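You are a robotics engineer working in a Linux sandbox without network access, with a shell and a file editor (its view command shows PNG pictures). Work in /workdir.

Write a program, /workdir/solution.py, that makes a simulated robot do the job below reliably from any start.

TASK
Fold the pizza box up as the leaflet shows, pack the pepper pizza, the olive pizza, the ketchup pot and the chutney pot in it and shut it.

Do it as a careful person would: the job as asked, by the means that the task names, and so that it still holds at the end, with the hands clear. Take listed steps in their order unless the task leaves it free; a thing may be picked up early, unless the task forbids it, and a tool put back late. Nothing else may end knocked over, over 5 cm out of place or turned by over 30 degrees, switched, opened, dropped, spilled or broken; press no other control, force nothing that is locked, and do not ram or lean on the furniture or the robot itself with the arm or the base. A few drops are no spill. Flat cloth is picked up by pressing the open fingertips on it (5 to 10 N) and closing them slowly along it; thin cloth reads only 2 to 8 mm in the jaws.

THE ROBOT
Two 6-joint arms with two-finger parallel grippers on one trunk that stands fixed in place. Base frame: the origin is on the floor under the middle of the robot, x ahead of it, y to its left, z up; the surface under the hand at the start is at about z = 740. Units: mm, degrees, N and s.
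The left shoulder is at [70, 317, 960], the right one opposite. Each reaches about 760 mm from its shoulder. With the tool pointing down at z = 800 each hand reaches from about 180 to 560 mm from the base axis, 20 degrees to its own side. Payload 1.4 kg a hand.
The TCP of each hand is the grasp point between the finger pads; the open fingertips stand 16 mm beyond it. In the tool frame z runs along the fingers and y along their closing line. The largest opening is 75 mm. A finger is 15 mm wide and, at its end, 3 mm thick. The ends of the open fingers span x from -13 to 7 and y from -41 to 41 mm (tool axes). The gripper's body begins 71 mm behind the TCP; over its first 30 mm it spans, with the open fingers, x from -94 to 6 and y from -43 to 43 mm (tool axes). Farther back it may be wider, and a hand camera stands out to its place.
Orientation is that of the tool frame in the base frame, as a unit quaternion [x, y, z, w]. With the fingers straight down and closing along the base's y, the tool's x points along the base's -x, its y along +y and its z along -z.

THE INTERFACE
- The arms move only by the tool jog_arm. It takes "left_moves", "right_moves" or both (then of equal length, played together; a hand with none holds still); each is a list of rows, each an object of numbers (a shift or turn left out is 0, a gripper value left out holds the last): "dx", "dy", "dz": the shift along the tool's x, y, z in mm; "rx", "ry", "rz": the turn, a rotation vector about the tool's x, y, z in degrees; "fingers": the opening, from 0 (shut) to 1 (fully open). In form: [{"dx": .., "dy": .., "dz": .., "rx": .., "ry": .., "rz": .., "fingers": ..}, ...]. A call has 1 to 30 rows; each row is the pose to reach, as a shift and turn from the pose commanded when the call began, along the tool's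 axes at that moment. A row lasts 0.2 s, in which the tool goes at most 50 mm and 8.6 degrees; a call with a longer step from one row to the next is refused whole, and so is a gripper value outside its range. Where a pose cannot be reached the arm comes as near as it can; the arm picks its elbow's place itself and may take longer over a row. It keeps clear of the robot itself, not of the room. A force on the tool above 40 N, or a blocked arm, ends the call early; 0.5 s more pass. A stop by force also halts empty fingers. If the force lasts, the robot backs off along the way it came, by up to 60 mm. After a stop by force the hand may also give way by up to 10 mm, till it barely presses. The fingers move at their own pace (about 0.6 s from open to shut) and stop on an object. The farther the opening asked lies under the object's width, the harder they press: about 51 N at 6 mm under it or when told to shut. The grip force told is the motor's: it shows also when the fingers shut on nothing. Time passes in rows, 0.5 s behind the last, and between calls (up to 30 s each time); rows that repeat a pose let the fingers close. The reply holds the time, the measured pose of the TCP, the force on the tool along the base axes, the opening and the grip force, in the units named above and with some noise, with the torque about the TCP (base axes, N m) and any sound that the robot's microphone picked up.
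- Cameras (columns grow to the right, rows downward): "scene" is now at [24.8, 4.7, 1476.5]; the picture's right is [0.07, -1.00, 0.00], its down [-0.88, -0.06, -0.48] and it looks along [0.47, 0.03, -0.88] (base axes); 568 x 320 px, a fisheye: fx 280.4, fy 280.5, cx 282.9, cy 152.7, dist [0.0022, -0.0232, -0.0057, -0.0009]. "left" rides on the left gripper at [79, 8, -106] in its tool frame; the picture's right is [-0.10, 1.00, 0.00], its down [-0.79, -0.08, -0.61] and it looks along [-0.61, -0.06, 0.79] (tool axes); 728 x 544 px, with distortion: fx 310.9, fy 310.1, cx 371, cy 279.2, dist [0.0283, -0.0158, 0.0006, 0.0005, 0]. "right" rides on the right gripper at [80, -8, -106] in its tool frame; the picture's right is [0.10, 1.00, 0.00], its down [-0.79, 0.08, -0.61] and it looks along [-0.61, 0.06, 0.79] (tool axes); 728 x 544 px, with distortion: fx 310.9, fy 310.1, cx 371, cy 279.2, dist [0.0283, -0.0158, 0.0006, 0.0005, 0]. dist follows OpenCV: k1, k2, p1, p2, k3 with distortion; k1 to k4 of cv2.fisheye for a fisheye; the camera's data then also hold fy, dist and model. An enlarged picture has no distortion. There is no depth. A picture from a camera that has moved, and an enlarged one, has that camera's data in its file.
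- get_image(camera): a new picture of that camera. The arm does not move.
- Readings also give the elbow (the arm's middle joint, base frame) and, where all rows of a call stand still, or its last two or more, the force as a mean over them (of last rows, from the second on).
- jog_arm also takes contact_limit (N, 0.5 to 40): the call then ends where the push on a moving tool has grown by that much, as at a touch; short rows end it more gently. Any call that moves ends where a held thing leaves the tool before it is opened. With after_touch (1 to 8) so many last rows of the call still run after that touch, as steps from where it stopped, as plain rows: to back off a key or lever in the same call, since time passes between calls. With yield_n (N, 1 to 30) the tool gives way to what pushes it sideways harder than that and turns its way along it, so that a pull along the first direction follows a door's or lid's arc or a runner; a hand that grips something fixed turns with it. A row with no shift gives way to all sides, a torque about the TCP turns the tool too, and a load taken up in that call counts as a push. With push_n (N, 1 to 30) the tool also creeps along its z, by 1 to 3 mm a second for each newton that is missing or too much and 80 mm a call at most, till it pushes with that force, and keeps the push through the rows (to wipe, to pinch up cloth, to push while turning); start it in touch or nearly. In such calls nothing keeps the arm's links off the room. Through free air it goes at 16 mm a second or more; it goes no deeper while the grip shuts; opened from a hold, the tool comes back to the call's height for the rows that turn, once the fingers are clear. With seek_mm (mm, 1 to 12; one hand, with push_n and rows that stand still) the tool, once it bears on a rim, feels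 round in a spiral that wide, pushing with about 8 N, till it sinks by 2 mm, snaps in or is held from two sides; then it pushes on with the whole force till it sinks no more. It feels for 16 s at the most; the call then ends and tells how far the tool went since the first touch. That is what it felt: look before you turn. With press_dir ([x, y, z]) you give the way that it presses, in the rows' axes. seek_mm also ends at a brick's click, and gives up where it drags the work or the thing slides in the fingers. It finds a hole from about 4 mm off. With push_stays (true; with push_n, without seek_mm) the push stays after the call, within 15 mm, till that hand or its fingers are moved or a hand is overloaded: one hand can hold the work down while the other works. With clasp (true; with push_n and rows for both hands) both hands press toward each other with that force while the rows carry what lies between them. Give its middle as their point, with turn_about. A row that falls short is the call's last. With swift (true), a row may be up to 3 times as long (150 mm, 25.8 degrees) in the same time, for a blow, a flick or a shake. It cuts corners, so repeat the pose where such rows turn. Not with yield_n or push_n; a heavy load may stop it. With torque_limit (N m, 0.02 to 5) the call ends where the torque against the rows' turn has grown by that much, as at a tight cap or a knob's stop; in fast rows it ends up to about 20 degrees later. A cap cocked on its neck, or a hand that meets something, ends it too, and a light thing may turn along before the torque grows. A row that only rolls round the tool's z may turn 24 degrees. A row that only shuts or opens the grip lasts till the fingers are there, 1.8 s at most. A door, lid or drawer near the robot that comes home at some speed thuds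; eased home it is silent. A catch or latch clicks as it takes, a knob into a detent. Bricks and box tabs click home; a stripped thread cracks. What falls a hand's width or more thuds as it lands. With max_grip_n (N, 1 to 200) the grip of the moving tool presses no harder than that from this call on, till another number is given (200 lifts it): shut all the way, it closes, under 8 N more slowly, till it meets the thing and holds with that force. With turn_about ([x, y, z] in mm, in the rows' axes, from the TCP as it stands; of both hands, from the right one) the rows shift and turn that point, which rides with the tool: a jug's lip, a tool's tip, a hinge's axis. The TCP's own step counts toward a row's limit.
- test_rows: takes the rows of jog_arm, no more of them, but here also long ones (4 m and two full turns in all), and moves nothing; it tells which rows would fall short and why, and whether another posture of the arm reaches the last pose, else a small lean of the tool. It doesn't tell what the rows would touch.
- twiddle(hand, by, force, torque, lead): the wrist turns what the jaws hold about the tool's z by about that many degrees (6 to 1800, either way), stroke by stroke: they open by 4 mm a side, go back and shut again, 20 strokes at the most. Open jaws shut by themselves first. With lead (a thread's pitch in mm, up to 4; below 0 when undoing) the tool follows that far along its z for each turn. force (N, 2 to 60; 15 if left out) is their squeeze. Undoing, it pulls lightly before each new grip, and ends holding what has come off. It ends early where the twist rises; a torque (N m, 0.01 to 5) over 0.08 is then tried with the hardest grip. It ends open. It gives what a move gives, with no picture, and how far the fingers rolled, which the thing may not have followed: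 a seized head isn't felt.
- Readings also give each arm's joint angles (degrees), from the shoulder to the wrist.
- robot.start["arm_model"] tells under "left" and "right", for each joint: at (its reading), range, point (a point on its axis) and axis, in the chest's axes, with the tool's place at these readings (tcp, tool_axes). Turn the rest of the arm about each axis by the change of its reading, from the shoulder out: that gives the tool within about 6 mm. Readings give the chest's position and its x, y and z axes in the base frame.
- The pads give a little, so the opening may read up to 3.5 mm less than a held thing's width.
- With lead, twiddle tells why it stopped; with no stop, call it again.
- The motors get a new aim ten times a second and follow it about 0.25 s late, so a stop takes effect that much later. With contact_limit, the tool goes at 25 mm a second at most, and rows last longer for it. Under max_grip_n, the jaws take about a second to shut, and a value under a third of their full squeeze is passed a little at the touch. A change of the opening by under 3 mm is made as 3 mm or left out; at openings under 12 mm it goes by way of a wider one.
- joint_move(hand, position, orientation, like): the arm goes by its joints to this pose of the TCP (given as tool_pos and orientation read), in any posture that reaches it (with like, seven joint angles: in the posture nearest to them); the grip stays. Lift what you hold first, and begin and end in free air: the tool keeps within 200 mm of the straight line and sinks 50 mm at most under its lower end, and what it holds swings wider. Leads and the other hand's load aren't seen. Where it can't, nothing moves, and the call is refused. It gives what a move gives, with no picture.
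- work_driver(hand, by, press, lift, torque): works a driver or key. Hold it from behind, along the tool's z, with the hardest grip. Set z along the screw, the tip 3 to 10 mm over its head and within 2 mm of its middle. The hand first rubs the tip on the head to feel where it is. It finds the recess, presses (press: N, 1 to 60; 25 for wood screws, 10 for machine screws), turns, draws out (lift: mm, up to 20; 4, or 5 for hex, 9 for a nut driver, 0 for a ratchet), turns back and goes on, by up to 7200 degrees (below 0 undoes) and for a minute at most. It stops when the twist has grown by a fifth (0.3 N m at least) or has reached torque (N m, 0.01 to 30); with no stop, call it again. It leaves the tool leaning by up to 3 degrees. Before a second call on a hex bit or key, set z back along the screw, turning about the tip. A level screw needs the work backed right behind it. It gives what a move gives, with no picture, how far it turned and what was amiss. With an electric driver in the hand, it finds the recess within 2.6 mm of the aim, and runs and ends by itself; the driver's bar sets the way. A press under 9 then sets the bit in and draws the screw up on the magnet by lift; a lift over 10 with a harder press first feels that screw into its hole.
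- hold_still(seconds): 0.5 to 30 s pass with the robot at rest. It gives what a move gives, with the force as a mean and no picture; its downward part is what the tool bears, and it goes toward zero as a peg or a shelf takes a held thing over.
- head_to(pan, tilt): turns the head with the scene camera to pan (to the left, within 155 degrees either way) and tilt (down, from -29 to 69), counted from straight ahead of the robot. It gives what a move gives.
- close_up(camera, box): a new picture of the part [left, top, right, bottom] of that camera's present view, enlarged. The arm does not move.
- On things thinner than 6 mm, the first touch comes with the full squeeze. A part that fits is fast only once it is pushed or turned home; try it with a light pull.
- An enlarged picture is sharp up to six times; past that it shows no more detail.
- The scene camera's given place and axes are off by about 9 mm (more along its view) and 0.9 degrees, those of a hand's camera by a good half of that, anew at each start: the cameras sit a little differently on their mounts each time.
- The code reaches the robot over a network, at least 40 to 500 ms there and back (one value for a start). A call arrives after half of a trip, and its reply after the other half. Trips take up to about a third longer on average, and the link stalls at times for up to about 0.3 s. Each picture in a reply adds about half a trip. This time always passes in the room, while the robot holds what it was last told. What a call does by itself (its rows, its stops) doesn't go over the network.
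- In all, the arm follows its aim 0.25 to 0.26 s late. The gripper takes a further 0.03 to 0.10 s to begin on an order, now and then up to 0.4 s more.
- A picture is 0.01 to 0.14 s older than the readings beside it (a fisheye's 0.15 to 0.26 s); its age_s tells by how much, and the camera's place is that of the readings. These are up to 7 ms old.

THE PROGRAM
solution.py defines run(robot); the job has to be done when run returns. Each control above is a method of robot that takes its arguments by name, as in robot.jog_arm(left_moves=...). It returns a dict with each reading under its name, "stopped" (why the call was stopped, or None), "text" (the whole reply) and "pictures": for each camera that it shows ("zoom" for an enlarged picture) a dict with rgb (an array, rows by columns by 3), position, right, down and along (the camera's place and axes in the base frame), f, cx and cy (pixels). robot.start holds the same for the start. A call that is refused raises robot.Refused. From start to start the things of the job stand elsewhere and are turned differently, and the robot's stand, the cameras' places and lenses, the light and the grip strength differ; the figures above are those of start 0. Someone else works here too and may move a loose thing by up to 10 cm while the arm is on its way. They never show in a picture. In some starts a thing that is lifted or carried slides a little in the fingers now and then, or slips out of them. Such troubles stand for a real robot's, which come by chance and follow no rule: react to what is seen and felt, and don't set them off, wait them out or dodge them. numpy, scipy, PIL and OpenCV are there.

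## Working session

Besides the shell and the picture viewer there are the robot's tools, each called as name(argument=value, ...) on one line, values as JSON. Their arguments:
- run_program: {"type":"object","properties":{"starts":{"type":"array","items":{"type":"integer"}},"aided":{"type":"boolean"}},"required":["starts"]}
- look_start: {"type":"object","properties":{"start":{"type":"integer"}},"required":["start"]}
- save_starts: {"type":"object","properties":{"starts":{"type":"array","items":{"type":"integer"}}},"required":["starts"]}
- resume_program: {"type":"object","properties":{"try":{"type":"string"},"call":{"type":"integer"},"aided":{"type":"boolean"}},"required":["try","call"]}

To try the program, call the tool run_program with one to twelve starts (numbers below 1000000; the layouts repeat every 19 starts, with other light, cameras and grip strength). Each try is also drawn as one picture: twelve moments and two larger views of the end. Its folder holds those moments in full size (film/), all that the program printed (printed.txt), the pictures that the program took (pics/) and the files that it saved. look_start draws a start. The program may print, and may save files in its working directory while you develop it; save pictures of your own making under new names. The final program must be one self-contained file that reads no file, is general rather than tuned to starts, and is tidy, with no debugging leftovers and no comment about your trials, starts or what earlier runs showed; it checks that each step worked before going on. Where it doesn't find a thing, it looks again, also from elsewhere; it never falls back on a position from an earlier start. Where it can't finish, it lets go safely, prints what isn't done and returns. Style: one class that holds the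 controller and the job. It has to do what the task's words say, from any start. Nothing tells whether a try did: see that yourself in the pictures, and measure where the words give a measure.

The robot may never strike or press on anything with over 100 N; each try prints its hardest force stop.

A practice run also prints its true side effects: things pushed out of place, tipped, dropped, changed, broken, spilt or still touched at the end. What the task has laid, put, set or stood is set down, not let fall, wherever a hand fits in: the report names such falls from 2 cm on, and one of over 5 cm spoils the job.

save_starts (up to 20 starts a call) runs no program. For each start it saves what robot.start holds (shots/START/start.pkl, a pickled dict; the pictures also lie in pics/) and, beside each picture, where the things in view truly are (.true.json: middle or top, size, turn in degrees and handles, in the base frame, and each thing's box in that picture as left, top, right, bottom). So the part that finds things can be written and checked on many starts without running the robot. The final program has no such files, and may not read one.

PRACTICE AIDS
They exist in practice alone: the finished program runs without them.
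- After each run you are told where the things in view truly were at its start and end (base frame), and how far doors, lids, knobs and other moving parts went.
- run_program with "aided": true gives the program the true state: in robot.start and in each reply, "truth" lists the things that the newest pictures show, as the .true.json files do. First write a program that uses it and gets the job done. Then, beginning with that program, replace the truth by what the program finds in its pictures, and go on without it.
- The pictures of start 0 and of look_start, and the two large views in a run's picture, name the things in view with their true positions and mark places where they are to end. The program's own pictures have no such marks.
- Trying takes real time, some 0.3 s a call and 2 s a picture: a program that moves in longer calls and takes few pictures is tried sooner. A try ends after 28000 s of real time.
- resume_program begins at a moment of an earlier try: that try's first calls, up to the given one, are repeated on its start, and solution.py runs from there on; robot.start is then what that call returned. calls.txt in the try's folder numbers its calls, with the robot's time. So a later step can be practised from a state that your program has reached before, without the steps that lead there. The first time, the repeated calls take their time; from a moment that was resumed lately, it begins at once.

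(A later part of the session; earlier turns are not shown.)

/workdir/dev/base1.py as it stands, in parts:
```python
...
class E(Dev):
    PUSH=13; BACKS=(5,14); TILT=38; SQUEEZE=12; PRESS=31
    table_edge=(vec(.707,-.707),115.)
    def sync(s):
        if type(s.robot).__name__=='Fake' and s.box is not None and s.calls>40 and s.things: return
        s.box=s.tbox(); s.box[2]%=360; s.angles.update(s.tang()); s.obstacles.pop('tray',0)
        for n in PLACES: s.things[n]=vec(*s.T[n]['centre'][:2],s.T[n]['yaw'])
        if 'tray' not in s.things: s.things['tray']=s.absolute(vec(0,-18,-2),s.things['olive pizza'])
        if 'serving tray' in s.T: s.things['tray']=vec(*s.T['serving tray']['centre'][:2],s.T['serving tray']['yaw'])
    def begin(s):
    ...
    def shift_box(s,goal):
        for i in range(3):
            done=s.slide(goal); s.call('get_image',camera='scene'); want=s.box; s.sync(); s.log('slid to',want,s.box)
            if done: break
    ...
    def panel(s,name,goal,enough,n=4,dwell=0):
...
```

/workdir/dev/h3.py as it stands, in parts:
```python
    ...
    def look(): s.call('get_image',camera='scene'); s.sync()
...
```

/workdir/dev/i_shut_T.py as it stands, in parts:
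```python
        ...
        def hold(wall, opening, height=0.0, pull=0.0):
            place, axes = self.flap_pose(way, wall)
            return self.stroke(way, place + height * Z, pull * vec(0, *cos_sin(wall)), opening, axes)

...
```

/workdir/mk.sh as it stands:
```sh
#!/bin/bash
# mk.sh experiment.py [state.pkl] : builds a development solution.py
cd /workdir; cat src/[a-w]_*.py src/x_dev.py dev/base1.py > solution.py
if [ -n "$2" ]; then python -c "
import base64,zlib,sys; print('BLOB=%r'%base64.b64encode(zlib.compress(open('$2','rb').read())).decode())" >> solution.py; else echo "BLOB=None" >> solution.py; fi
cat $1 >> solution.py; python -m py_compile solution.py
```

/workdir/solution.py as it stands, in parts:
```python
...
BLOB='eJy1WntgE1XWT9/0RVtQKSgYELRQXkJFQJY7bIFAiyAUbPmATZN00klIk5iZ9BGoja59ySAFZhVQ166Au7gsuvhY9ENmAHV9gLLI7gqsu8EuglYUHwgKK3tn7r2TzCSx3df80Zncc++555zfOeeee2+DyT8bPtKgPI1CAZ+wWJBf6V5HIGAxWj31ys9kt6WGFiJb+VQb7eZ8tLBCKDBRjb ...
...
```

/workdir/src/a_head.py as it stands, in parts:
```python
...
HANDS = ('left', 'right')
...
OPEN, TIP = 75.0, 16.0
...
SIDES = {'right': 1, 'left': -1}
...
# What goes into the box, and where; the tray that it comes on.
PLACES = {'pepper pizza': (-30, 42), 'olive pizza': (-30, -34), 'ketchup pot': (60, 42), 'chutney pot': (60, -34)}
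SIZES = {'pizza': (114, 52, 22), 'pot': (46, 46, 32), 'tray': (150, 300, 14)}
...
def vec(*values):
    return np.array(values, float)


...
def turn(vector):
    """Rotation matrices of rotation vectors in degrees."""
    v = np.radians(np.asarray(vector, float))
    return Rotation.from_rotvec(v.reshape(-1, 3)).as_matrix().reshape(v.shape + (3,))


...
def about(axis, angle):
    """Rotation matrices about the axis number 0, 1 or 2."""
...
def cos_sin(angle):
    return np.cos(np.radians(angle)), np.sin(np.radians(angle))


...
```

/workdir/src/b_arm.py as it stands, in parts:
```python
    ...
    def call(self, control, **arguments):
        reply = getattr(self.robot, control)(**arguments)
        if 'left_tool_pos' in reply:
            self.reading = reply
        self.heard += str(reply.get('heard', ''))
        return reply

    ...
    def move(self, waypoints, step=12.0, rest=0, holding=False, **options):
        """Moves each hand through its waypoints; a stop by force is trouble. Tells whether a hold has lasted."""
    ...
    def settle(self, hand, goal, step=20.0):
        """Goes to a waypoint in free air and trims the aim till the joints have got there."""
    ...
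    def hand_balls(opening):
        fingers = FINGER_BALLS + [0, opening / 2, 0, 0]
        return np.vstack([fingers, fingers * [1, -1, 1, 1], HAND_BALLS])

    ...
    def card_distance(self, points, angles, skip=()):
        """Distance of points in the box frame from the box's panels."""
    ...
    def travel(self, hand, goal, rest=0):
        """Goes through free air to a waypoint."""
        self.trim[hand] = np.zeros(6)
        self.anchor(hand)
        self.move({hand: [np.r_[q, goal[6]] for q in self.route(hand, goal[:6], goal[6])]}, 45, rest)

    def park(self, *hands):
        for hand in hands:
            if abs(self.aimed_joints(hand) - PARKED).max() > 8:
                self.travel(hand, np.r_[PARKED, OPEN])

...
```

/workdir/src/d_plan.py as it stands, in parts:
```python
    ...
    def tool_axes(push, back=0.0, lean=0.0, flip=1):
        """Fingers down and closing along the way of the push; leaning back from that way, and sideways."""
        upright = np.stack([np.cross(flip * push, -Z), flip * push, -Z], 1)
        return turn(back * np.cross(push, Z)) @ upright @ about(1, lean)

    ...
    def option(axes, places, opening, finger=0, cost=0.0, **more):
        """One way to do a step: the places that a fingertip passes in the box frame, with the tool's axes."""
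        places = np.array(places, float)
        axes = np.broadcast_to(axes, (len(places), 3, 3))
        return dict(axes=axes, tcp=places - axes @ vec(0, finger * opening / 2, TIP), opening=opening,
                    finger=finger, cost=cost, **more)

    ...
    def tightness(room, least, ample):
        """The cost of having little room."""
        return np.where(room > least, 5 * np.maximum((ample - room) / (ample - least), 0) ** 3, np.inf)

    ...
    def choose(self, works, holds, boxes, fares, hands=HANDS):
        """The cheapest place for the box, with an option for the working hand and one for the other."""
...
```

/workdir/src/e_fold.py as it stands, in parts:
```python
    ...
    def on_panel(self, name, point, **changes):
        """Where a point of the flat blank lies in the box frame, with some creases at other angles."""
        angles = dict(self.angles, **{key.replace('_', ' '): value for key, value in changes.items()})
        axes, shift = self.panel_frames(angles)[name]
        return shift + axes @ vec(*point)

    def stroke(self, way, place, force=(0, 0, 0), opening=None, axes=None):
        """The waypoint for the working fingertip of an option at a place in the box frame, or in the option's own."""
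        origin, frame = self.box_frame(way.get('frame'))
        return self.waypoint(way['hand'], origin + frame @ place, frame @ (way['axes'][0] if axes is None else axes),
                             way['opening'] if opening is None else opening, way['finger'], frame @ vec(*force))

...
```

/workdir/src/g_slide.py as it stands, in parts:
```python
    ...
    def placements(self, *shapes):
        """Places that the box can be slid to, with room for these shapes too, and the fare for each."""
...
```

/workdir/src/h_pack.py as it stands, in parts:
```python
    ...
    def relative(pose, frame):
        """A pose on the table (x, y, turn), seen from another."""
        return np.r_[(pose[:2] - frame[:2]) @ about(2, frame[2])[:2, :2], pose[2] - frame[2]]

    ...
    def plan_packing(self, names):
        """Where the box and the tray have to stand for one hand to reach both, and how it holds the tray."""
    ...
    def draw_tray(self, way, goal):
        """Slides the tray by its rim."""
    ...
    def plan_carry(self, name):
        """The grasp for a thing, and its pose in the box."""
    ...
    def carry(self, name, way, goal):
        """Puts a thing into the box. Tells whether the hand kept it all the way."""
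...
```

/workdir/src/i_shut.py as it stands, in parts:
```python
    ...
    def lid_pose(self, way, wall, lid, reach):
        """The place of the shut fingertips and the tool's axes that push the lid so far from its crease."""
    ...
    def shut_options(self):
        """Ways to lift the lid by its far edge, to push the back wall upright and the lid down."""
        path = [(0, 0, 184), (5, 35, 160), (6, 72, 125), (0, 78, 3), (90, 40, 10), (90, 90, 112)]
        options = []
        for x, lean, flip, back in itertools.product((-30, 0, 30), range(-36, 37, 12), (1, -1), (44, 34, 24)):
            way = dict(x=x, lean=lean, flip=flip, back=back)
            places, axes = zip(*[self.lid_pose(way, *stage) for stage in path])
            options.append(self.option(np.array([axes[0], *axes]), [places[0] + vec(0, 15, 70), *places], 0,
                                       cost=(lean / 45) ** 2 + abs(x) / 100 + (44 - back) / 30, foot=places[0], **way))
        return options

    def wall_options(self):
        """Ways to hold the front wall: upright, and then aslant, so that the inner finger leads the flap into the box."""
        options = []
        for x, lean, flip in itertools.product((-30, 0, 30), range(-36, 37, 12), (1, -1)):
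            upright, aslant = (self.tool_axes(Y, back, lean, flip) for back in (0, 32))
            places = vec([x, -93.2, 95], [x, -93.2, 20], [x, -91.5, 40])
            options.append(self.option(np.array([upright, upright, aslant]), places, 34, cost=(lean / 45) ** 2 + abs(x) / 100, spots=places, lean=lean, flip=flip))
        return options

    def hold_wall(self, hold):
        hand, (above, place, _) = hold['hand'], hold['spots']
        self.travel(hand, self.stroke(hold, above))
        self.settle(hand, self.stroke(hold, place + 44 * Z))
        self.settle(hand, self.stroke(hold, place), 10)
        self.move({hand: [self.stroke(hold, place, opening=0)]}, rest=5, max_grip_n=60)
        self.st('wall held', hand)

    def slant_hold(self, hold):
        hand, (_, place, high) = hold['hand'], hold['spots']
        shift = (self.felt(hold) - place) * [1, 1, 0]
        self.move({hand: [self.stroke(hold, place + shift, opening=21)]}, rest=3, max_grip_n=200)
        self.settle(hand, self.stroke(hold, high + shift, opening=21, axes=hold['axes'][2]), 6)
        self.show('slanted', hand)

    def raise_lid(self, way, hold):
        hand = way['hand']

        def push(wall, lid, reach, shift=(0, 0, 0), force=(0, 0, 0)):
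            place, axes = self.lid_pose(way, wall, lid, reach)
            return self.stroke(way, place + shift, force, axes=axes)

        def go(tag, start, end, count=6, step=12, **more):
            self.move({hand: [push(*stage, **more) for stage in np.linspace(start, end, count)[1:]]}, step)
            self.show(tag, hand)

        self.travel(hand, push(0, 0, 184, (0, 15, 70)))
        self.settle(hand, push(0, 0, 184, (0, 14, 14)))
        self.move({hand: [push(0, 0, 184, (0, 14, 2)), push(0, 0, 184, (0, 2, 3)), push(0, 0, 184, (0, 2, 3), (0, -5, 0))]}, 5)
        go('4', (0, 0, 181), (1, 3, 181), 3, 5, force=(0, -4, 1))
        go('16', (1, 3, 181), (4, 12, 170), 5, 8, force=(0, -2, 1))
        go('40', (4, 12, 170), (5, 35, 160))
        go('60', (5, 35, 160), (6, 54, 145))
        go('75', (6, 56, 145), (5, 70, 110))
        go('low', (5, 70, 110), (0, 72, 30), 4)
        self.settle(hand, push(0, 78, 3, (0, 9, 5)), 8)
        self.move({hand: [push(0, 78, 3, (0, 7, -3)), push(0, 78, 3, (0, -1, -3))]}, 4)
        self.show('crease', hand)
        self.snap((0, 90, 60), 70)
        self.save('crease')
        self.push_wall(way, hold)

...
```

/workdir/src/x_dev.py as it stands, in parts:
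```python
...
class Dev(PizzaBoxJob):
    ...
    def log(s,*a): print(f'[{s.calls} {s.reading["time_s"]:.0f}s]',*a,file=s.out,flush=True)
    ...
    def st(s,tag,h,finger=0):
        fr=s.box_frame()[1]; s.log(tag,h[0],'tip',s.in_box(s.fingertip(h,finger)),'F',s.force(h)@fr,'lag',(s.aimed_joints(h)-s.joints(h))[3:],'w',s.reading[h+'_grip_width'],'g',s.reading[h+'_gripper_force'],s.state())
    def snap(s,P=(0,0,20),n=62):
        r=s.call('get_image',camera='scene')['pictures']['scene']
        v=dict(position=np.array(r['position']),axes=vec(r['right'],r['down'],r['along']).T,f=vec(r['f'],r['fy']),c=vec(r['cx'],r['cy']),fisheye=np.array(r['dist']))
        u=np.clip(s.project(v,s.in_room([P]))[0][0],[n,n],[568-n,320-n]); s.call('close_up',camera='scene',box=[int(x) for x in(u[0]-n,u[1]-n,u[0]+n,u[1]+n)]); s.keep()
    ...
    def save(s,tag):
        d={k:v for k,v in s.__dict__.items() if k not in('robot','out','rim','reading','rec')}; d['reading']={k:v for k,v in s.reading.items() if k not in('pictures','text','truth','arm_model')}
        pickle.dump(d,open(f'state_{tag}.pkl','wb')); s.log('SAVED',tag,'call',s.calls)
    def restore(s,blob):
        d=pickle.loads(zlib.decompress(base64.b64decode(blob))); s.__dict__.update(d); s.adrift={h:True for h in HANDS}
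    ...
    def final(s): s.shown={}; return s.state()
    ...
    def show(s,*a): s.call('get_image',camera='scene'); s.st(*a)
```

View /workdir/tmp/a.png

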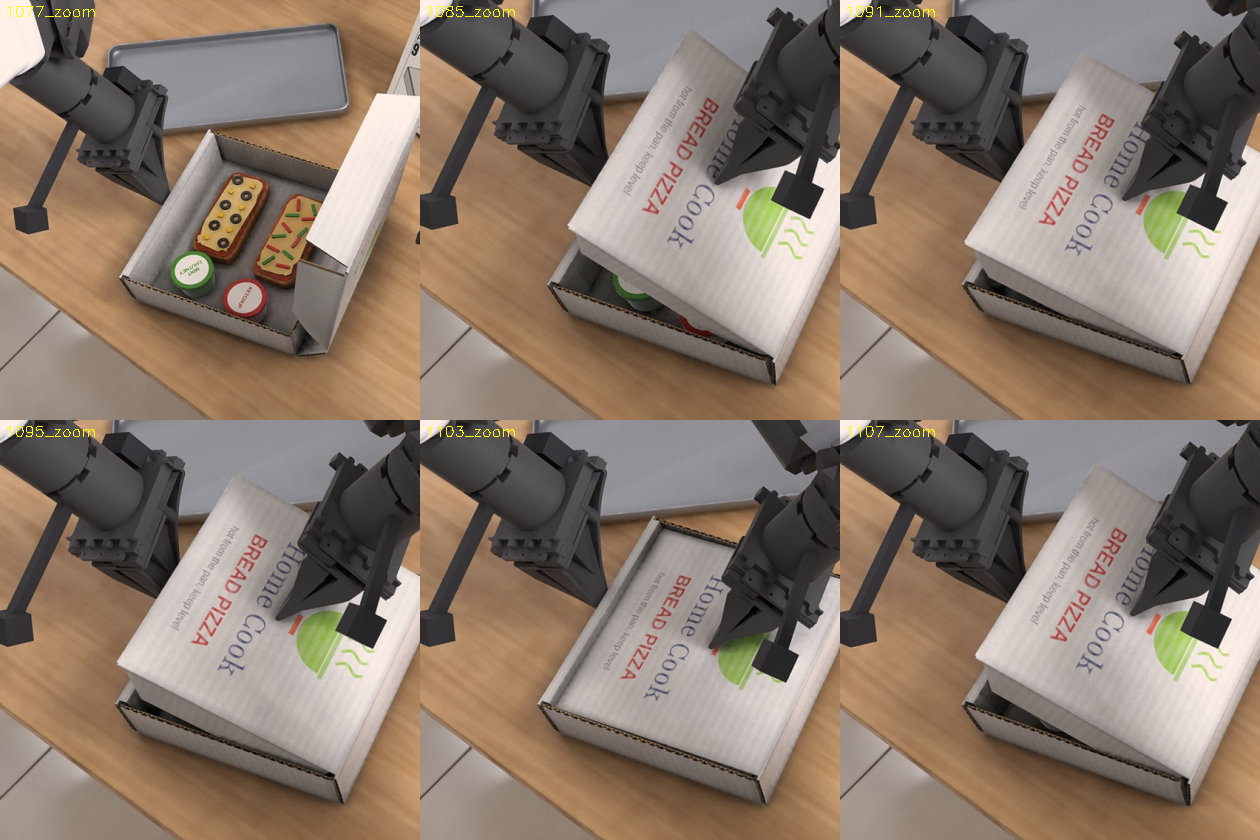

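```bash
cd /workdir
cat src/g_slide.py src/h_pack.py dev/h3.py; sed -n 1,60p tmp/fake.py
```

```text
    def grip_options(self, sides, ys):
        """Ways to take an upright side from above."""
        options = []
        for side, y, lean, flip in itertools.product(sides, ys, (-32, -16, 0, 16, 32), (1, -1)):
            angle, sign = self.angles[side + ' side'], SIDES[side]
            place = self.on_panel(side + ' side', (sign * 131, y, CARD / 2))
            if angle > 55 and self.things_distance(self.in_room(place - sign * 18 * X)) > 4:
                axes = self.tool_axes(-sign * X, min(90 - angle, 5), lean, flip)
                options.append(self.option(axes, [place + 55 * Z, place], 30, cost=(lean / 60) ** 2, spot=place, side=side))
        skip = [name for name in PANELS if name.endswith('side') or self.lies_flat(name, self.angles) or abs(self.angles[name]) < 20 and name.endswith('ear')]
        return self.clear_of_card(options, self.angles, skip, 4) if options else []

    def slide(self, goal):
        """Slides the box over the table by one of its sides, toward a new place."""
        boxes = np.linspace(self.box, goal, 9)
        options = self.grip_options(SIDES, (-55, 0, 55))
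        plans = []
        for hand in HANDS:
            cost, q = self.rate(hand, options, boxes)
            cost[1:][abs(np.diff(q[:, :, 1, 5], axis=0)) > 90] = np.inf
            worst = np.maximum.accumulate(cost)
            total = worst + 2.0 * np.arange(9)[::-1, None]
            total[:2] = np.inf
            last, best = np.unravel_index(total.argmin(), total.shape)
            plans.append((total[last, best], last, dict(options[best], hand=hand)))
        cost, last, way = min(plans, key=lambda plan: plan[0])
        if not np.isfinite(cost):
            raise Trouble('no hand can move the box')
        hand, place = way['hand'], way['spot']
        packed = {name: self.relative(pose, self.box) for name, pose in self.things.items() if name not in self.loose_things()}
        self.park(OTHER[hand])
        self.travel(hand, self.stroke(way, place + 55 * Z))
        self.settle(hand, self.stroke(way, place + 30 * Z))
        self.move({hand: [self.stroke(way, place), self.stroke(way, place, opening=0)]}, 12, rest=4, max_grip_n=25)
        rows = []
        for self.box in np.linspace(boxes[0], boxes[last], 16):
            rows.append(self.stroke(way, place + 3 * Z, opening=0))
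        self.things.update({name: self.absolute(pose, self.box) for name, pose in packed.items()})
        self.move({hand: rows}, 14)
        self.settle(hand, self.stroke(way, place + Z, opening=0))
        self.st('slid', hand)
        self.move({hand: [self.stroke(way, place + Z)] * 3 + [self.stroke(way, place + 55 * Z)]}, 20)
        return last == 8

    def shape_points(self, angles):
        """Points on the outlines of all panels, in the box frame."""
        points = []
        for name, (axes, shift) in self.panel_frames(angles).items():
            outline = np.array(PANELS[name][3])
            outline = np.vstack([outline, (outline + np.roll(outline, -1, 0)) / 2])
            points.append(shift + np.c_[outline, np.full(len(outline), CARD / 2)] @ axes.T)
        points = np.vstack(points)
        return points[np.unique(np.round(points / 25), axis=0, return_index=True)[1]]

    def box_room(self, boxes, angles):
        """How much room the box has at these places: from other things, and from falling off the table."""
        origin, frame = self.box_frame(boxes)
        points = origin[..., None, :] + self.shape_points(angles) @ np.swapaxes(frame, -1, -2)
        borne = origin[..., None, :] + BORNE @ np.swapaxes(frame, -1, -2)
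        near = self.things_distance(points, [name for name in self.things if name not in self.loose_things()])
        return np.minimum(np.minimum(self.room_distance(points - 6 * Z), near).min(-1), self.table_room(borne).min(-1))

    def table_room(self, points):
        normal, distance = self.table_edge
        return points[..., :2] @ normal - distance

    def placements(self, *shapes):
        """Places that the box can be slid to, with room for these shapes too, and the fare for each."""
        steps = np.arange(-240, 241, 30.0)
        moves = np.array(list(itertools.product(steps, steps, np.arange(-45, 46, 15.0))))
        moves = moves[np.hypot(moves[:, 0], moves[:, 1]) < 260]
        now = self.box_room(self.box, self.angles)
        for share in (1, 0.75, 0.5, 0.25):
            moves = moves[self.box_room(self.box + share * moves, self.angles) > min(now - 3 + 15 * share, 15)]
        moves = np.vstack([np.zeros(3), moves])
        for angles in shapes:
            moves = moves[self.box_room(self.box + moves, angles) > np.where(moves.any(1), 15, 4)]
        fares = moves.any(1) * 1.2 + np.hypot(moves[:, 0], moves[:, 1]) / 250 + abs(moves[:, 2]) / 60
        return self.box + moves, fares

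    # ---------------------------------------------------------------- packing

    @staticmethod
    def relative(pose, frame):
        """A pose on the table (x, y, turn), seen from another."""
        return np.r_[(pose[:2] - frame[:2]) @ about(2, frame[2])[:2, :2], pose[2] - frame[2]]

    @staticmethod
    def absolute(pose, frame):
        return np.r_[frame[:2] + about(2, frame[2])[:2, :2] @ pose[:2], frame[2] + pose[2]]

    def loose_things(self):
        """The things that aren't in the box."""
        return [name for name, pose in self.things.items() if name == 'tray' or abs(self.relative(pose, self.box)[:2]).max() > 90]

    def grasp_options(self, name):
        """Ways to hold a pizza or a pot, in its own frame."""
        middle, depth, opening, step = (18, 7, 70, 180) if name.endswith('pizza') else (29, 12, 66, 30)
        options = []
        for roll, lean in itertools.product(range(0, 360, step), range(-30, 31, 10)):
            axes = about(2, roll) @ self.tool_axes(Y, 0, lean)
            place = middle * Z + axes @ vec(2, 0, depth)
            options.append(self.option(axes, [place + 70 * Z, place], opening, cost=(lean / 35) ** 2, spot=place, lean=lean))
        return options

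    def rim_options(self):
        """Ways to hold the tray by its rim, in its own frame."""
        spots = [(sign * 73, y, -sign * X) for sign in (1, -1) for y in (-115, -37, 61)]
        spots += [(x, sign * 148, -sign * Y) for sign in (1, -1) for x in (-45, 0, 45)]
        things = {name: self.relative(pose, self.things['tray']) for name, pose in self.things.items()}
        balls, options = self.hand_balls(26), []
        for (x, y, inward), back, lean, flip in itertools.product(spots, (0, 18), (-32, -16, 0, 16, 32), (1, -1)):
            place, axes = vec(x, y, 6 + abs(lean) / 12), self.tool_axes(inward, back, lean, flip)
            middles = place + (balls[:, :3] - TIP * Z) @ axes.T + TABLE * Z
            room = (self.things_distance(middles, ['tray'], things) - balls[:, 3]).min()
            if room > 0:
                cost = (lean / 60) ** 2 + back / 40 + self.tightness(room, 0, 10) / 3
                options.append(self.option(axes, [place + 55 * Z, place], 26, cost=cost, spot=place))
        return options

    def tray_outline(self, trays):
        x, y = np.meshgrid(np.linspace(-75, 75, 5), np.linspace(-150, 150, 9))
        origin, frame = self.box_frame(trays)
        return origin[..., None, :] + np.c_[x.ravel(), y.ravel(), np.full(x.size, 2)] @ np.swapaxes(frame, -1, -2)

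    def plan_packing(self, names):
        """Where the box and the tray have to stand for one hand to reach both, and how it holds the tray."""
        tray = self.things['tray']
        steps = np.arange(-240, 241, 30.0)
        moves = np.array(list(itertools.product(steps, steps, (-25, 0, 25))))
        moves = moves[np.argsort(np.hypot(moves[:, 0], moves[:, 1]) + abs(moves[:, 2]))[:500]]
        for share in (1, 0.6, 0.3):
            outline = self.tray_outline(tray + share * moves)
            room = np.minimum(self.room_distance(outline), self.table_room(outline) + 30).min(-1)
            moves = moves[room >= min(room[0] - 2 + 10 * share, 12)]
        boxes, fares = self.placements()
        slots = [self.option(about(2, roll) @ self.tool_axes(Y, 0, lean), [(*place, z) for place in PLACES.values() for z in (12, 90)], 70, cost=(lean / 35) ** 2)
                 for roll in (0, 180) for lean in (-10, 0, 10)]
        rims, plans = self.rim_options(), []
        for hand in HANDS:
            tray_cost = moves.any(1) * 2.5 + np.hypot(moves[:, 0], moves[:, 1]) / 120 + abs(moves[:, 2]) / 50
            for name in names:
                pose = self.relative(self.things[name], tray)
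                carried = (abs(pose[:2]) < [75, 150]).all()
                poses = np.array([self.absolute(pose, tray + carried * move) for move in moves])
                tray_cost = tray_cost + self.rate(hand, self.grasp_options(name)[::1 if name.endswith('pizza') else 2], poses, ())[0].min(1)
            rim_cost, q = self.rate(hand, rims, tray + moves, ())
            rim_cost = np.where(abs(q[:, :, 1, 5] - q[0, :, 1, 5]) < 90, np.maximum(rim_cost, rim_cost[0]), np.inf)
            tray_cost[1:] += rim_cost[1:].min(1)
            box_cost = self.rate(hand, slots, boxes)[0].min(1) + fares
            chosen = np.argsort(box_cost)[:150]
            origin, frame = self.box_frame(boxes[chosen])
            for m in np.argsort(tray_cost)[:40]:
                outline = self.tray_outline(tray + vec(0.5, 1)[:, None] * moves[m]).reshape(-1, 3)
                room = self.card_distance((outline - origin[:, None]) @ frame, self.angles).min(1) if m else np.full(len(chosen), 99)
                total = tray_cost[m] + box_cost[chosen] + self.tightness(room, 12, 35)
                plans.append((total.min(), boxes[chosen[total.argmin()]], tray + moves[m], dict(rims[rim_cost[m].argmin()], hand=hand)))
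        return min(plans, key=lambda plan: plan[0])

    def draw_tray(self, way, goal):
        """Slides the tray by its rim."""
        hand, place, start = way['hand'], way['spot'], self.things['tray']

        def hold(tray, opening, height=0.0):
            return self.stroke(dict(way, frame=tray), place + height * Z, opening=opening)

        self.park(OTHER[hand])
        self.travel(hand, hold(start, 26, 55))
        self.settle(hand, hold(start, 26, 18))
        self.settle(hand, hold(start, 26), 6)
        self.move({hand: [hold(start, 0)]}, rest=6, max_grip_n=40)
        self.st('rim', hand)
        held = self.reading[hand + '_grip_width'] > 0.8
        if held:
            self.move({hand: [hold(tray, 0, 1) for tray in np.linspace(start, goal, 16)]}, 8, rest=2)
            for name, pose in self.things.items():
                if (abs(self.relative(pose, start)[:2]) < [75, 150]).all():
                    self.things[name] = self.absolute(self.relative(pose, start), goal)
        end = self.things['tray']
        self.move({hand: [hold(end, 18, 1)] * 3 + [hold(end, 18, 55)]}, 15)
        return held

    def snugness(self, hand, q, opening, skip):
        """The cost of how near the hand comes to the card and to other things."""
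        middles, radii = self.arm_balls(hand, q, opening)
        distance = np.minimum(self.things_distance(middles, skip), self.card_distance(self.in_box(middles), self.angles, ['base']))
        return self.tightness((distance - radii).min((-1, -2)), -1, 8) / 2

    def plan_carry(self, name):
        """The grasp for a thing, and its pose in the box."""
        options = self.grasp_options(name)
        turns = (0, 180) if name.endswith('pizza') else range(0, 360, 30)
        poses = np.array([self.things[name]] + [self.absolute(vec(*PLACES[name], angle), self.box) for angle in turns])
        plans = []
        for hand in HANDS:
            cost, q = self.rate(hand, options, poses, ())
            cost[0] += self.snugness(hand, q[0], options[0]['opening'], [name, 'tray'])
            cost[1:] += self.snugness(hand, q[1:], options[0]['opening'] - 10, [name])
            total = cost[0] + cost[1:] + abs(q[1:, :, 0, 5] - q[0, :, 0, 5]) / 300
            slot, best = np.unravel_index(total.argmin(), total.shape)
            plans.append((total[slot, best], dict(options[best], hand=hand), poses[1 + slot]))
        return min(plans, key=lambda plan: plan[0])

    def carry(self, name, way, goal):
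        """Puts a thing into the box. Tells whether the hand kept it all the way."""
        hand, place, start = way['hand'], way['spot'], self.things[name]
        width = SIZES[name.split()[-1]][1]

        def hold(pose, opening, height=0.0):
            return self.stroke(dict(way, frame=pose), place + height * Z, opening=opening)

        def holding():
            return width - 15 < self.reading[hand + '_grip_width'] < width + 8

        self.park(OTHER[hand])
        self.travel(hand, hold(start, way['opening'], 70))
        self.settle(hand, hold(start, way['opening'], 30))
        self.settle(hand, hold(start, way['opening']), 8)
        self.move({hand: [hold(start, 0)]}, rest=12, max_grip_n=3 if name.endswith('pizza') else 6)
        self.st('grasp', hand)
        if not holding():
            self.move({hand: [hold(start, way['opening'])] * 3 + [hold(start, way['opening'], 70)]})
            return False
        ends = hold(start, 0, 68), hold(goal, 0, 68)
        between = np.linspace(*ends, 12)
        position, axes, _ = self.chain(hand, between[:, :6])
        level = axes[0] @ np.eye(3)
        rows = []
        for tcp, tool in zip(np.linspace(position[0], position[-1], 12), axes):
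            swing = np.degrees(np.arctan2(np.cross(level[:, 1], tool[:, 1])[2], level[:, 1] @ tool[:, 1]))
            rows.append(np.r_[self.solve(hand, tcp, about(2, swing) @ level), 0])
        kept = self.move({hand: rows}, 16, holding=True) and holding()
        if kept:
            self.settle(hand, hold(goal, 0, 40))
            kept = self.move({hand: [hold(goal, 0, -1)]}, 5, rest=2, holding=True) and holding()
        self.st('set', hand)
        here = np.r_[self.aimed_joints(hand), width + 10]
        self.move({hand: [here] * 4})
        self.anchor(hand)
        position, axes = self.pose(hand)
        self.move({hand: [np.r_[self.solve(hand, position + height * Z, axes), width + 10] for height in (15, 40, 70)]}, 15)
        if kept:
            self.things[name] = goal
        return kept
def run(robot):
    s=E(robot); s.restore(BLOB); s.sync()
    t=time.process_time(); c,box,tray,way=s.plan_packing(list(PLACES)); home=s.things['tray']; s.log('plan',c,box,tray,home,way['hand'],way['spot'],way['axes'][0][:,2],time.process_time()-t)
    if abs(box-s.box).max()>1: s.shift_box(box)
    def look(): s.call('get_image',camera='scene'); s.sync()
    if abs(tray-home).max()>1: s.log(s.draw_tray(way,tray)); s.park(*HANDS); look(); s.log(s.things); s.snap()
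    s.save('drawn')
    for n in PLACES:
        c,w,goal=s.plan_carry(n); s.log('plan',n,c,w['hand'],w['lean'],s.relative(goal,s.box))
        s.log(s.carry(n,w,goal)); s.park(*HANDS); look(); s.log(s.relative(s.things[n],s.box),s.T[n]['tilt'])
    s.snap()
    if abs(tray-home).max()>1: s.log(s.draw_tray(way,home)); s.park(*HANDS); look(); s.log(s.things['tray'])
    s.save('packed')
"""kinematic stand-in for the robot: catches code errors and planning failures"""
import sys,pickle,json,numpy as np,importlib.util,os
from scipy.spatial.transform import Rotation as Rot
sp=importlib.util.spec_from_file_location('sol','/workdir/solution.py'); sol=importlib.util.module_from_spec(sp); sp.loader.exec_module(sol)
class Fake:
    Refused=Exception
    def __init__(s,st):
        s.start=pickle.load(open(f'/workdir/shots/{st}/start.pkl','rb')); s.start['truth']=json.load(open(f'/workdir/shots/{st}/pics/000_scene.true.json'))['things']
        s.r={k:v for k,v in s.start.items() if k not in('pictures','truth')}; s.r['stopped']=None
        s.p={h:(np.array(s.r[h+'_tool_pos']),Rot.from_quat(s.r[h+'_orientation']).as_matrix()) for h in('left','right')}
    def jog_arm(s,left_moves=None,right_moves=None,**kw):
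        s.g=kw.get('max_grip_n',getattr(s,'g',0))
        for h,m in(('left',left_moves),('right',right_moves)):
            if not m: continue
            assert len(m)<=30; p0,R0=s.p[h]; lp,lR=p0,R0
            for r in m:
                p=p0+R0@[r['dx'],r['dy'],r['dz']]; R=R0@Rot.from_rotvec([r['rx'],r['ry'],r['rz']],degrees=True).as_matrix()
                assert np.linalg.norm(p-lp)<50 and np.degrees(Rot.from_matrix(lR.T@R).magnitude())<8.6; lp,lR=p,R
            s.p[h]=p,R; s.r=dict(s.r); s.r[h+'_tool_pos']=p.tolist(); s.r[h+'_orientation']=Rot.from_matrix(R).as_quat().tolist(); s.r[h+'_grip_width']=m[-1]['fingers']*75 or (48 if s.g in(3,6) else 2.5); n=len(m)
        s.r['time_s']+=.7+.2*n; return s.r
    def get_image(s,camera): return {'pictures':s.start['pictures']}
    def close_up(s,**k): return {'pictures':{}}
    def joint_move(s,**k): return s.r
    def head_to(s,**k): return s.r
    def hold_still(s,**k): return s.r
if __name__=='__main__':
    os.makedirs('/workdir/tmp/fk',exist_ok=True); os.chdir('/workdir/tmp/fk')
    def cal(s,h):
        for q in s.lookouts(h,6): s.travel(h,np.r_[q,75])
        raise_=s.picture(h); return [],None
    sol.Dev.calibrate_hand=cal
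    sol.Dev.hand_errors=lambda s,*a:np.zeros(13)
    for st in sys.argv[1:]:
        f=Fake(int(st))
        if sol.BLOB:
            import zlib,base64; d=pickle.loads(zlib.decompress(base64.b64decode(sol.BLOB))); f.r=dict(d['reading']); f.p=dict(d['aim'])
        sol.run(f); os.system('grep -E "plan" log.txt; tail -1 log.txt')
```

```bash
cd /workdir; cp src/i_shut.py dev/i_shut_push.py; python - <<'E'
s=open('src/i_shut.py').read()
a=s.index("    def wall_options(self):"); b=s.index("    def hold_wall(self, hold):")
s=s[:a]+'''    def wall_options(self):
        """Ways to hold the front wall."""
        return [self.option(self.tool_axes(Y, 0, lean, flip), [(x, -93.2, 95), (x, -93.2, 20)], 34, cost=(lean / 45) ** 2 + abs(x) / 100,
                            spot=vec(x, -93.2, 20), lean=lean, flip=flip)
                for x, lean, flip in itertools.product((-30, 0, 30), range(-36, 37, 12), (1, -1))]

'''+s[b:]
s=s.replace("""        hand, (above, place, _) = hold['hand'], hold['spots']
        self.travel(hand, self.stroke(hold, above))""","""        hand, place = hold['hand'], hold['spot']
        self.travel(hand, self.stroke(hold, place + 75 * Z))""")
a=s.index("    def slant_hold(self, hold):"); b=s.index("    def raise_lid(self, way, hold):")
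s=s[:a]+s[b:]
s=s.replace("path = [(0, 0, 184), (5, 35, 160), (6, 72, 125), (0, 78, 3), (90, 40, 10), (90, 90, 112)]","path = [(0, 0, 184), (5, 35, 160), (6, 72, 125), (0, 78, 3), (90, 40, 3)]")
a=s.index("        self.snap((0, 90, 60), 70)\n        self.move({hand: [push(wall, 7 -")
s=s[:a]+'''        self.move({hand: [push(wall, 7 - (wall - 54) / 9, 6) for wall in np.linspace(57, 88, 10)]}, 5)
        self.show('wall 90', hand)
        self.call('hold_still', seconds=10)
        self.move({hand: [push(wall, 0, 0) for wall in (75, 60, 45)] + [self.stroke(way, vec(way['x'], 200, 40) + shift, axes=self.lid_pose(way, 45, 0, 0)[1])],
                   hold['hand']: [self.stroke(hold, held, opening=0)]}, 8)
        self.move({hold['hand']: [self.stroke(hold, held + height * Z) for height in (0, 0, 0, 75)]}, 10, max_grip_n=200)
        self.show('off', hand)

    def wing_spot(self, side, wall, lid, wing, reach):
        """Where a fingertip lies that pushes a wing in."""
        point = SIDES[side] * 127, 146.7 + reach, -3
        return self.on_panel(side + ' wing', point, back_wall=wall, lid=lid, **{side + '_wing': wing})

    def clasp_options(self, side):
        """Ways to push a wing in with the shut fingers and to lead the lid down by it."""
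        sign, wing, balls, options = SIDES[side], side + ' wing', self.hand_balls(0), []
        stages = [(self.angles['back wall'], self.angles['lid'], self.angles[wing]), (60, 40, 95), (87, 60, 95)]
        for reach, tilt, toward, roll in itertools.product((100, 130), (24, 38, 52), (-50, -25, 0, 25, 50), range(0, 360, 45)):
            axes = about(2, toward) @ about(1, sign * tilt) @ about(2, roll) @ np.diag([-1.0, 1, -1])
            places = [self.wing_spot(side, *stage, reach) for stage in stages]
            room = min((self.card_distance(place + sign * 8 * X + (balls[:, :3] - TIP * Z) @ axes.T, {**self.angles, 'back wall': wall, 'lid': lid, wing: angle})
                        - balls[:, 3])[balls[:, 2] < -10].min() for place, (wall, lid, angle) in zip(places, stages))
            if room > 7:
                cost = self.tightness(room, 5, 16) / 3 + (toward / 80) ** 2 + (130 - reach) / 100
                options.append(self.option(axes, [places[0] + sign * 35 * X, *places], 0, cost=cost, side=side, reach=reach, info=(tilt, toward, roll)))
        return options

    def clasp_lid(self, *ways):
        """Pushes both wings in, and swings the lid by them till they are inside the sides."""
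        wall, lid = self.angles['back wall'], self.angles['lid']

        def push(way, wall, lid, share, away=0.0):
            side, rest = way['side'], self.angles[way['side'] + ' wing']
            place = self.wing_spot(side, wall, lid, rest + share * (self.WING - rest), way['reach'])
            return self.stroke(way, place + SIDES[side] * away * X, -SIDES[side] * share * self.CLASP * X)

        def go(tag, stages, step):
            self.move({way['hand']: [push(way, *stage) for stage in stages] for way in ways}, step)
            self.show(tag, ways[0]['hand']); self.st('   ', ways[1]['hand'])

        for way in ways:
            self.travel(way['hand'], push(way, wall, lid, 0, 35))
            self.settle(way['hand'], push(way, wall, lid, 0, 12))
        self.snap((0, 100, 130), 75)
        self.save('beside')
        go('half', np.linspace((wall, lid, 0), (wall, lid, 0.5), 5), 12)
        go('clasp', np.linspace((wall, lid, 0.6), (wall, lid, 1), 5), 12)
        self.snap((0, 100, 130), 75)
        go('110', np.linspace((wall, lid, 1), (66, 44, 1), 8)[1:], 25)
        go('125', np.linspace((66, 44, 1), (76, 50, 1), 6)[1:], 25)
        self.snap((0, 40, 100), 65)
        go('135', np.linspace((76, 50, 1), (82, 54, 1), 5)[1:], 25)
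        go('147', np.linspace((82, 54, 1), (87, 60, 1), 5)[1:], 25)
        self.snap((0, 0, 80), 62)
        self.save('swung')
        go('free', [(87, 60, 0.6), (87, 60, 0.3), (87, 60, 0), (87, 60, 0, 20)], 25)

    def top_options(self):
        """Ways to press the lid down."""
        options = []
        places = [self.on_panel('lid', (0, 146.7 + 140, -1), back_wall=wall, lid=lid) for wall, lid in ((self.angles['back wall'], self.angles['lid']), (90, 90))]
        for (tilt, toward), roll in itertools.product([(0, 0)] + list(itertools.product((20, 36), range(0, 360, 45))), range(0, 360, 60)):
            axes = turn(tilt * vec(*cos_sin(toward), 0)) @ about(2, roll) @ np.diag([-1.0, 1, -1])
            options.append(self.option(axes, [places[0] + 30 * Z, *places], 0, cost=(tilt / 50) ** 2))
        balls = self.hand_balls(0)
        return [o for o in options if (self.card_distance(o['tcp'][1] + balls[:, :3] @ o['axes'][0].T, self.angles) - balls[:, 3])[balls[:, 2] < -10].min() > 3]

    def press_lid(self, way):
        hand, wall, lid = way['hand'], self.angles['back wall'], self.angles['lid']

        def push(wall, lid, force, height=0.0):
            return self.stroke(way, self.on_panel('lid', (0, 146.7 + 140, -1), back_wall=wall, lid=lid) + height * Z, -force * Z)

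        self.travel(hand, push(wall, lid, 0, 30))
        self.settle(hand, push(wall, lid, 0, 15))
        stages = np.linspace((wall, lid, 0), (90, 90, 6), 5)
        for start, end in zip(stages, stages[1:]):
            self.move({hand: [push(*stage) for stage in np.linspace(start, end, 4)[1:]]}, 6)
            self.show(f'down {end}', hand)
        self.move({hand: [push(90, 91, 10)]}, 5, rest=3)
        self.show('home', hand)
        self.move({hand: [push(90, 90, 0, 50)]}, 8, rest=3)
        self.show('let go', hand)
        self.snap((0, 0, 50), 55)
        self.call('hold_still', seconds=30)
        self.show('later', hand)
'''
open('src/i_shut.py','w').write(s)
s=open('src/a_head.py').read()
s=s.replace("PLACES = {'pepper pizza': (-30, 42), 'olive pizza': (-30, -34), 'ketchup pot': (60, 42), 'chutney pot': (60, -34)}","PLACES = {'pepper pizza': (-26, 42), 'olive pizza': (-26, -34), 'ketchup pot': (60, 42), 'chutney pot': (60, -34)}")
open('src/a_head.py','w').write(s)
s=open('dev/base1.py').read()
s=s.replace("PUSH=13; BACKS=(5,14);","WING=100; CLASP=8;")
s+='''    def look(s): s.call('get_image',camera='scene'); s.sync()
    def pack(s):
        s.look(); c,box,tray,way=s.plan_packing(list(PLACES)); home=s.things['tray']; s.log('plan',c,box,tray,home,way['hand'])
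        if abs(box-s.box).max()>1: s.shift_box(box)
        if abs(tray-home).max()>1: s.log(s.draw_tray(way,tray)); s.park(*HANDS); s.look()
        for n in PLACES:
            c,w,goal=s.plan_carry(n); s.log('plan',n,c,w['hand'],w['lean'],s.relative(goal,s.box))
            s.log(s.carry(n,w,goal)); s.park(*HANDS); s.look(); s.log(s.relative(s.things[n],s.box),s.T[n]['tilt'])
        if abs(tray-home).max()>1: s.log(s.draw_tray(way,home)); s.park(*HANDS); s.look()
        s.snap(); s.save('packed')
    def both(s,o,c,sh,hands=HANDS):
        b,f=s.placements(*sh); r=s.choose(o,c,b,f,hands); s.log('plan',r[:2],len(o),c and len(c))
        if abs(r[1]-s.box).max()>1: s.shift_box(r[1])
        r=s.choose(o,c,s.box[None],np.zeros(1),hands); s.log('plan',r[:2],[{k:w[k] for k in('hand','x','lean','flip','back','reach','info') if k in w} for w in r[2:] if w])
        return r[2:]
    def lift(s):
        s.look(); w,h=s.both(s.shut_options(),s.wall_options(),[{**s.angles,'lid':a} for a in(15,30,50,75)])
        s.park(w['hand']); s.hold_wall(h); s.raise_lid(w,h); s.look()
        if type(s.robot).__name__=='Fake': s.angles.update({'back wall':47,'lid':33})
        s.park(*HANDS); s.snap((0,60,60),75); s.save('raised')
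    def shut(s):
        s.look(); s.clasp_lid(*s.both(s.clasp_options('right'),s.clasp_options('left'),[])); s.look()
        if type(s.robot).__name__=='Fake': s.angles.update({'back wall':85,'lid':58})
        s.save('tucked'); s.park(*HANDS); s.snap((0,0,60),62); s.look()
        r=s.choose(s.top_options(),None,s.box[None],np.zeros(1)); s.press_lid(r[2])
'''
open('dev/base1.py','w').write(s)
E
cat > dev/h8.py <<'E'
def run(robot):
    s=E(robot); s.restore(BLOB); s.sync()
    try:
        s.panel('flap',166,97,n=2,dwell=10)
        s.panel('left wing',106,52,n=5); s.panel('right wing',106,52,n=5)
        if type(robot).__name__=='Fake': s.angles.update({'flap':99,'left wing':57,'right wing':57})
        s.pack(); s.lift(); s.shut()
    except Trouble as e: print(e)
    print(s.final())
E
./mk.sh dev/h8.py runs/037_start8/state_flap.pkl; cd tmp; time python fake.py 8 | cut -c1-250
```

```text
[589 1098s] plan 0.15 right {'flip': 1, 'lean': 15} x [1.  0.  0.3] z [ 0.3  0.  -1. ] hold None cpu 0.0
[626 1141s] plan 0.0 right {'flip': 1, 'lean': 0} x [0. 1. 0.] z [ 0.  0. -1.] hold None cpu 0.0
[716 1262s] plan 0.12 right {'flip': -1, 'lean': 15} x [0.  1.  0.3] z [ 0.   0.3 -1. ] hold None cpu 0.5
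[797 1381s] plan 7.336416667206238 [368. -20. 122.] [ 569.  181. -180.] [ 719.   91. -180.] left
[818 1426s] plan pepper pizza 0.7799870089062749 left -20 [-26.  42.   0.]
[831 1457s] plan olive pizza 0.7779580556237907 left -20 [-26. -34.   0.]
[844 1486s] plan ketchup pot 0.6961104861932255 left -20 [60. 42.  0.]
[858 1518s] plan chutney pot 0.06401274075132665 left 0 [ 60. -34.  30.]
[885 1569s] plan (np.float64(2.7474649302443477), array([488., 130., 152.])) 126 42
[893 1586s] plan (np.float64(0.2790900217524058), array([488., 130., 152.])) [{'hand': 'right', 'x': 0, 'lean': 12, 'flip': 1, 'back': 44}, {'hand': 'left', 'lean': -12, 'flip': -1}]
[939 1644s] plan (np.float64(2.0220143246361295), array([458., 130., 137.])) 117 117
[947 1658s] plan (np.float64(0.4520143246361297), array([458., 130., 137.])) [{'hand': 'left', 'reach': 130, 'info': (38, 0, 270)}, {'hand': 'right', 'reach': 130, 'info': (52, -50, 225)}]
[1000 1710s] later l tip [ -0.  -43.4 104.1] F [-0.6 -0.5 -0.5] lag [-0.  0.  0.] w 2.5 g 0.1  box[458.  40. 137.]
LBE=86 LS=92 RFE=90 RBE=85 RS=91 FW=90 WT=81 LFE=90 IW=98 F=82 box[458.  40. 137.]/workdir/solution.py:86: RuntimeWarning: invalid value encountered in divide
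  return v / np.linalg.norm(v, axis=-1, keepdims=True)

real	0m7.069s
user	0m6.787s
sys	0m0.386s
```

```bash
cd /workdir; sed -i 's|return v / np.linalg.norm(v, axis=-1, keepdims=True)|return v / (np.linalg.norm(v, axis=-1, keepdims=True) + 1e-12)|' src/a_head.py; ./mk.sh dev/h8.py runs/037_start8/state_flap.pkl
```

```text
(no output)
```

resume_program(try="037_start8", call=588, aided=true)

```text
start 8: the program ran to its end; ended at 1756 s after 397 calls; force stops 1, the hardest at 69 N; side effects: none; picture: runs/058_start8/film.png
truly, at the start (base frame, mm): pizza box middle [340.0, -9.0, 741.0], turned 137.0 degrees; pepper pizza middle [720.0, -13.0, 755.0], turned 178.0 degrees; pizza box inside top [338.0, -10.0, 743.0], turned 137.0 degrees; olive pizza middle [719.0, 73.0, 755.0], turned -178.0 degrees; ketchup pot middle [757.0, 181.0, 760.0], turned -180.0 degrees; chutney pot middle [681.0, 181.0, 760.0], turned -180.0 degrees; pizza box back wall middle [256.0, -98.0, 741.0], turned to -0.0 degrees (shut 90.0, open 0.0); pizza box left back ear middle [349.0, -184.0, 741.0], turned to 0.0 degrees (shut 90.0, open 0.0); pizza box left side middle [432.0, -96.0, 741.0], turned to 0.0 degrees (shut 90.0, open 0.0); pizza box lid middle [177.0, -183.0, 741.0], turned to 0.0 degrees (shut 90.0, open 0.0); pizza box left lid wing middle [259.0, -265.0, 741.0], turned to 0.0 degrees (shut 90.0, open 0.0); pizza box right front ear middle [331.0, 167.0, 741.0], turned to -0.0 degrees (shut 90.0, open 0.0); pizza box right back ear middle [164.0, -11.0, 741.0], turned to 0.0 degrees (shut 90.0, open 0.0); pizza box right side middle [247.0, 77.0, 741.0], turned to 0.0 degrees (shut 90.0, open 0.0); pizza box right lid wing middle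 [89.0, -106.0, 741.0], turned to 0.0 degrees (shut 90.0, open 0.0); box leaflet middle [530.0, -304.0, 873.0], turned -144.0 degrees
truly, at the end (base frame, mm): pizza box middle [485.0, -14.0, 741.0], turned 110.0 degrees; pepper pizza middle [457.0, -50.0, 754.0], turned 109.0 degrees; pizza box inside top [484.0, -15.0, 743.0], turned 110.0 degrees; olive pizza middle [529.0, -24.0, 754.0], turned 110.0 degrees; ketchup pot middle [427.0, 37.0, 759.0], turned 111.0 degrees; chutney pot middle [498.0, 61.0, 759.0], turned 141.0 degrees; pizza box right lid wing middle [218.0, 13.0, 742.0], turned to 0.2 degrees (shut 90.0, open 0.0); pizza box right back ear middle [370.0, 23.0, 767.0], turned to 84.6 degrees (shut 90.0, open 0.0); pizza box lid middle [262.0, -96.0, 742.0], turned to -0.0 degrees (shut 90.0, open 0.0); pizza box back wall middle [371.0, -56.0, 742.0], turned to 0.0 degrees (shut 90.0, open 0.0); pizza box lid flap middle [178.0, -126.0, 762.0], turned to 95.8 degrees (shut 90.0, open 0.0); pizza box right side middle [450.0, 82.0, 767.0], turned to 89.1 degrees (shut 90.0, open 0.0); pizza box left back ear middle [421.0, -115.0, 766.0], turned to 85.8 degrees (shut 90.0, open 0.0); pizza box left lid wing middle [295.0, -198.0, 758.0], turned to 56.6 degrees (shut 90.0, open 0.0); pizza box right front ear middle [548.0, 86.0, 767.0], turned to 89.6 degrees (shut 90.0, open 0.0); pizza box left side middle [520.0, -109.0, 767.0], turned to 91.4 degrees (shut 90.0, open 0.0)
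truly, parts that move: pizza box back wall turns from 90 (shut) to 0 (open) degrees: -0 at the start, -1.1 to 4.3 on the way, 0 at the end; pizza box left back ear turns from 90 (shut) to 0 (open) degrees: 0 at the start, -36.1 to 146 on the way, 85.8 at the end; pizza box left side turns from 90 (shut) to 0 (open) degrees: 0 at the start, 0 to 150 on the way, 91.4 at the end; pizza box lid turns from 90 (shut) to 0 (open) degrees: 0 at the start, -0.6 to 0.3 on the way, -0 at the end; pizza box left lid wing turns from 90 (shut) to 0 (open) degrees: 0 at the start, 0 to 112.2 on the way, 56.6 at the end; pizza box right front ear turns from 90 (shut) to 0 (open) degrees: -0 at the start, -17.6 to 144.1 on the way, 89.6 at the end; pizza box right back ear turns from 90 (shut) to 0 (open) degrees: 0 at the start, -17.6 to 144 on the way, 84.6 at the end; pizza box right side turns from 90 (shut) to 0 (open) degrees: 0 at the start, 0 to 142.9 on the way, 89.1 at the end
the arm was stopped: stopped in row 11 (left hand): the force on the tool passed its limit at 69 N (the readings are from after the stop); the commanded pose is now the measured one
LBE=86 LS=91 LW=57 RFE=90 RBE=85 RS=89 FW=90 WT=82 LFE=90 IW=97 F=96 box[485. -14. 110.]
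```

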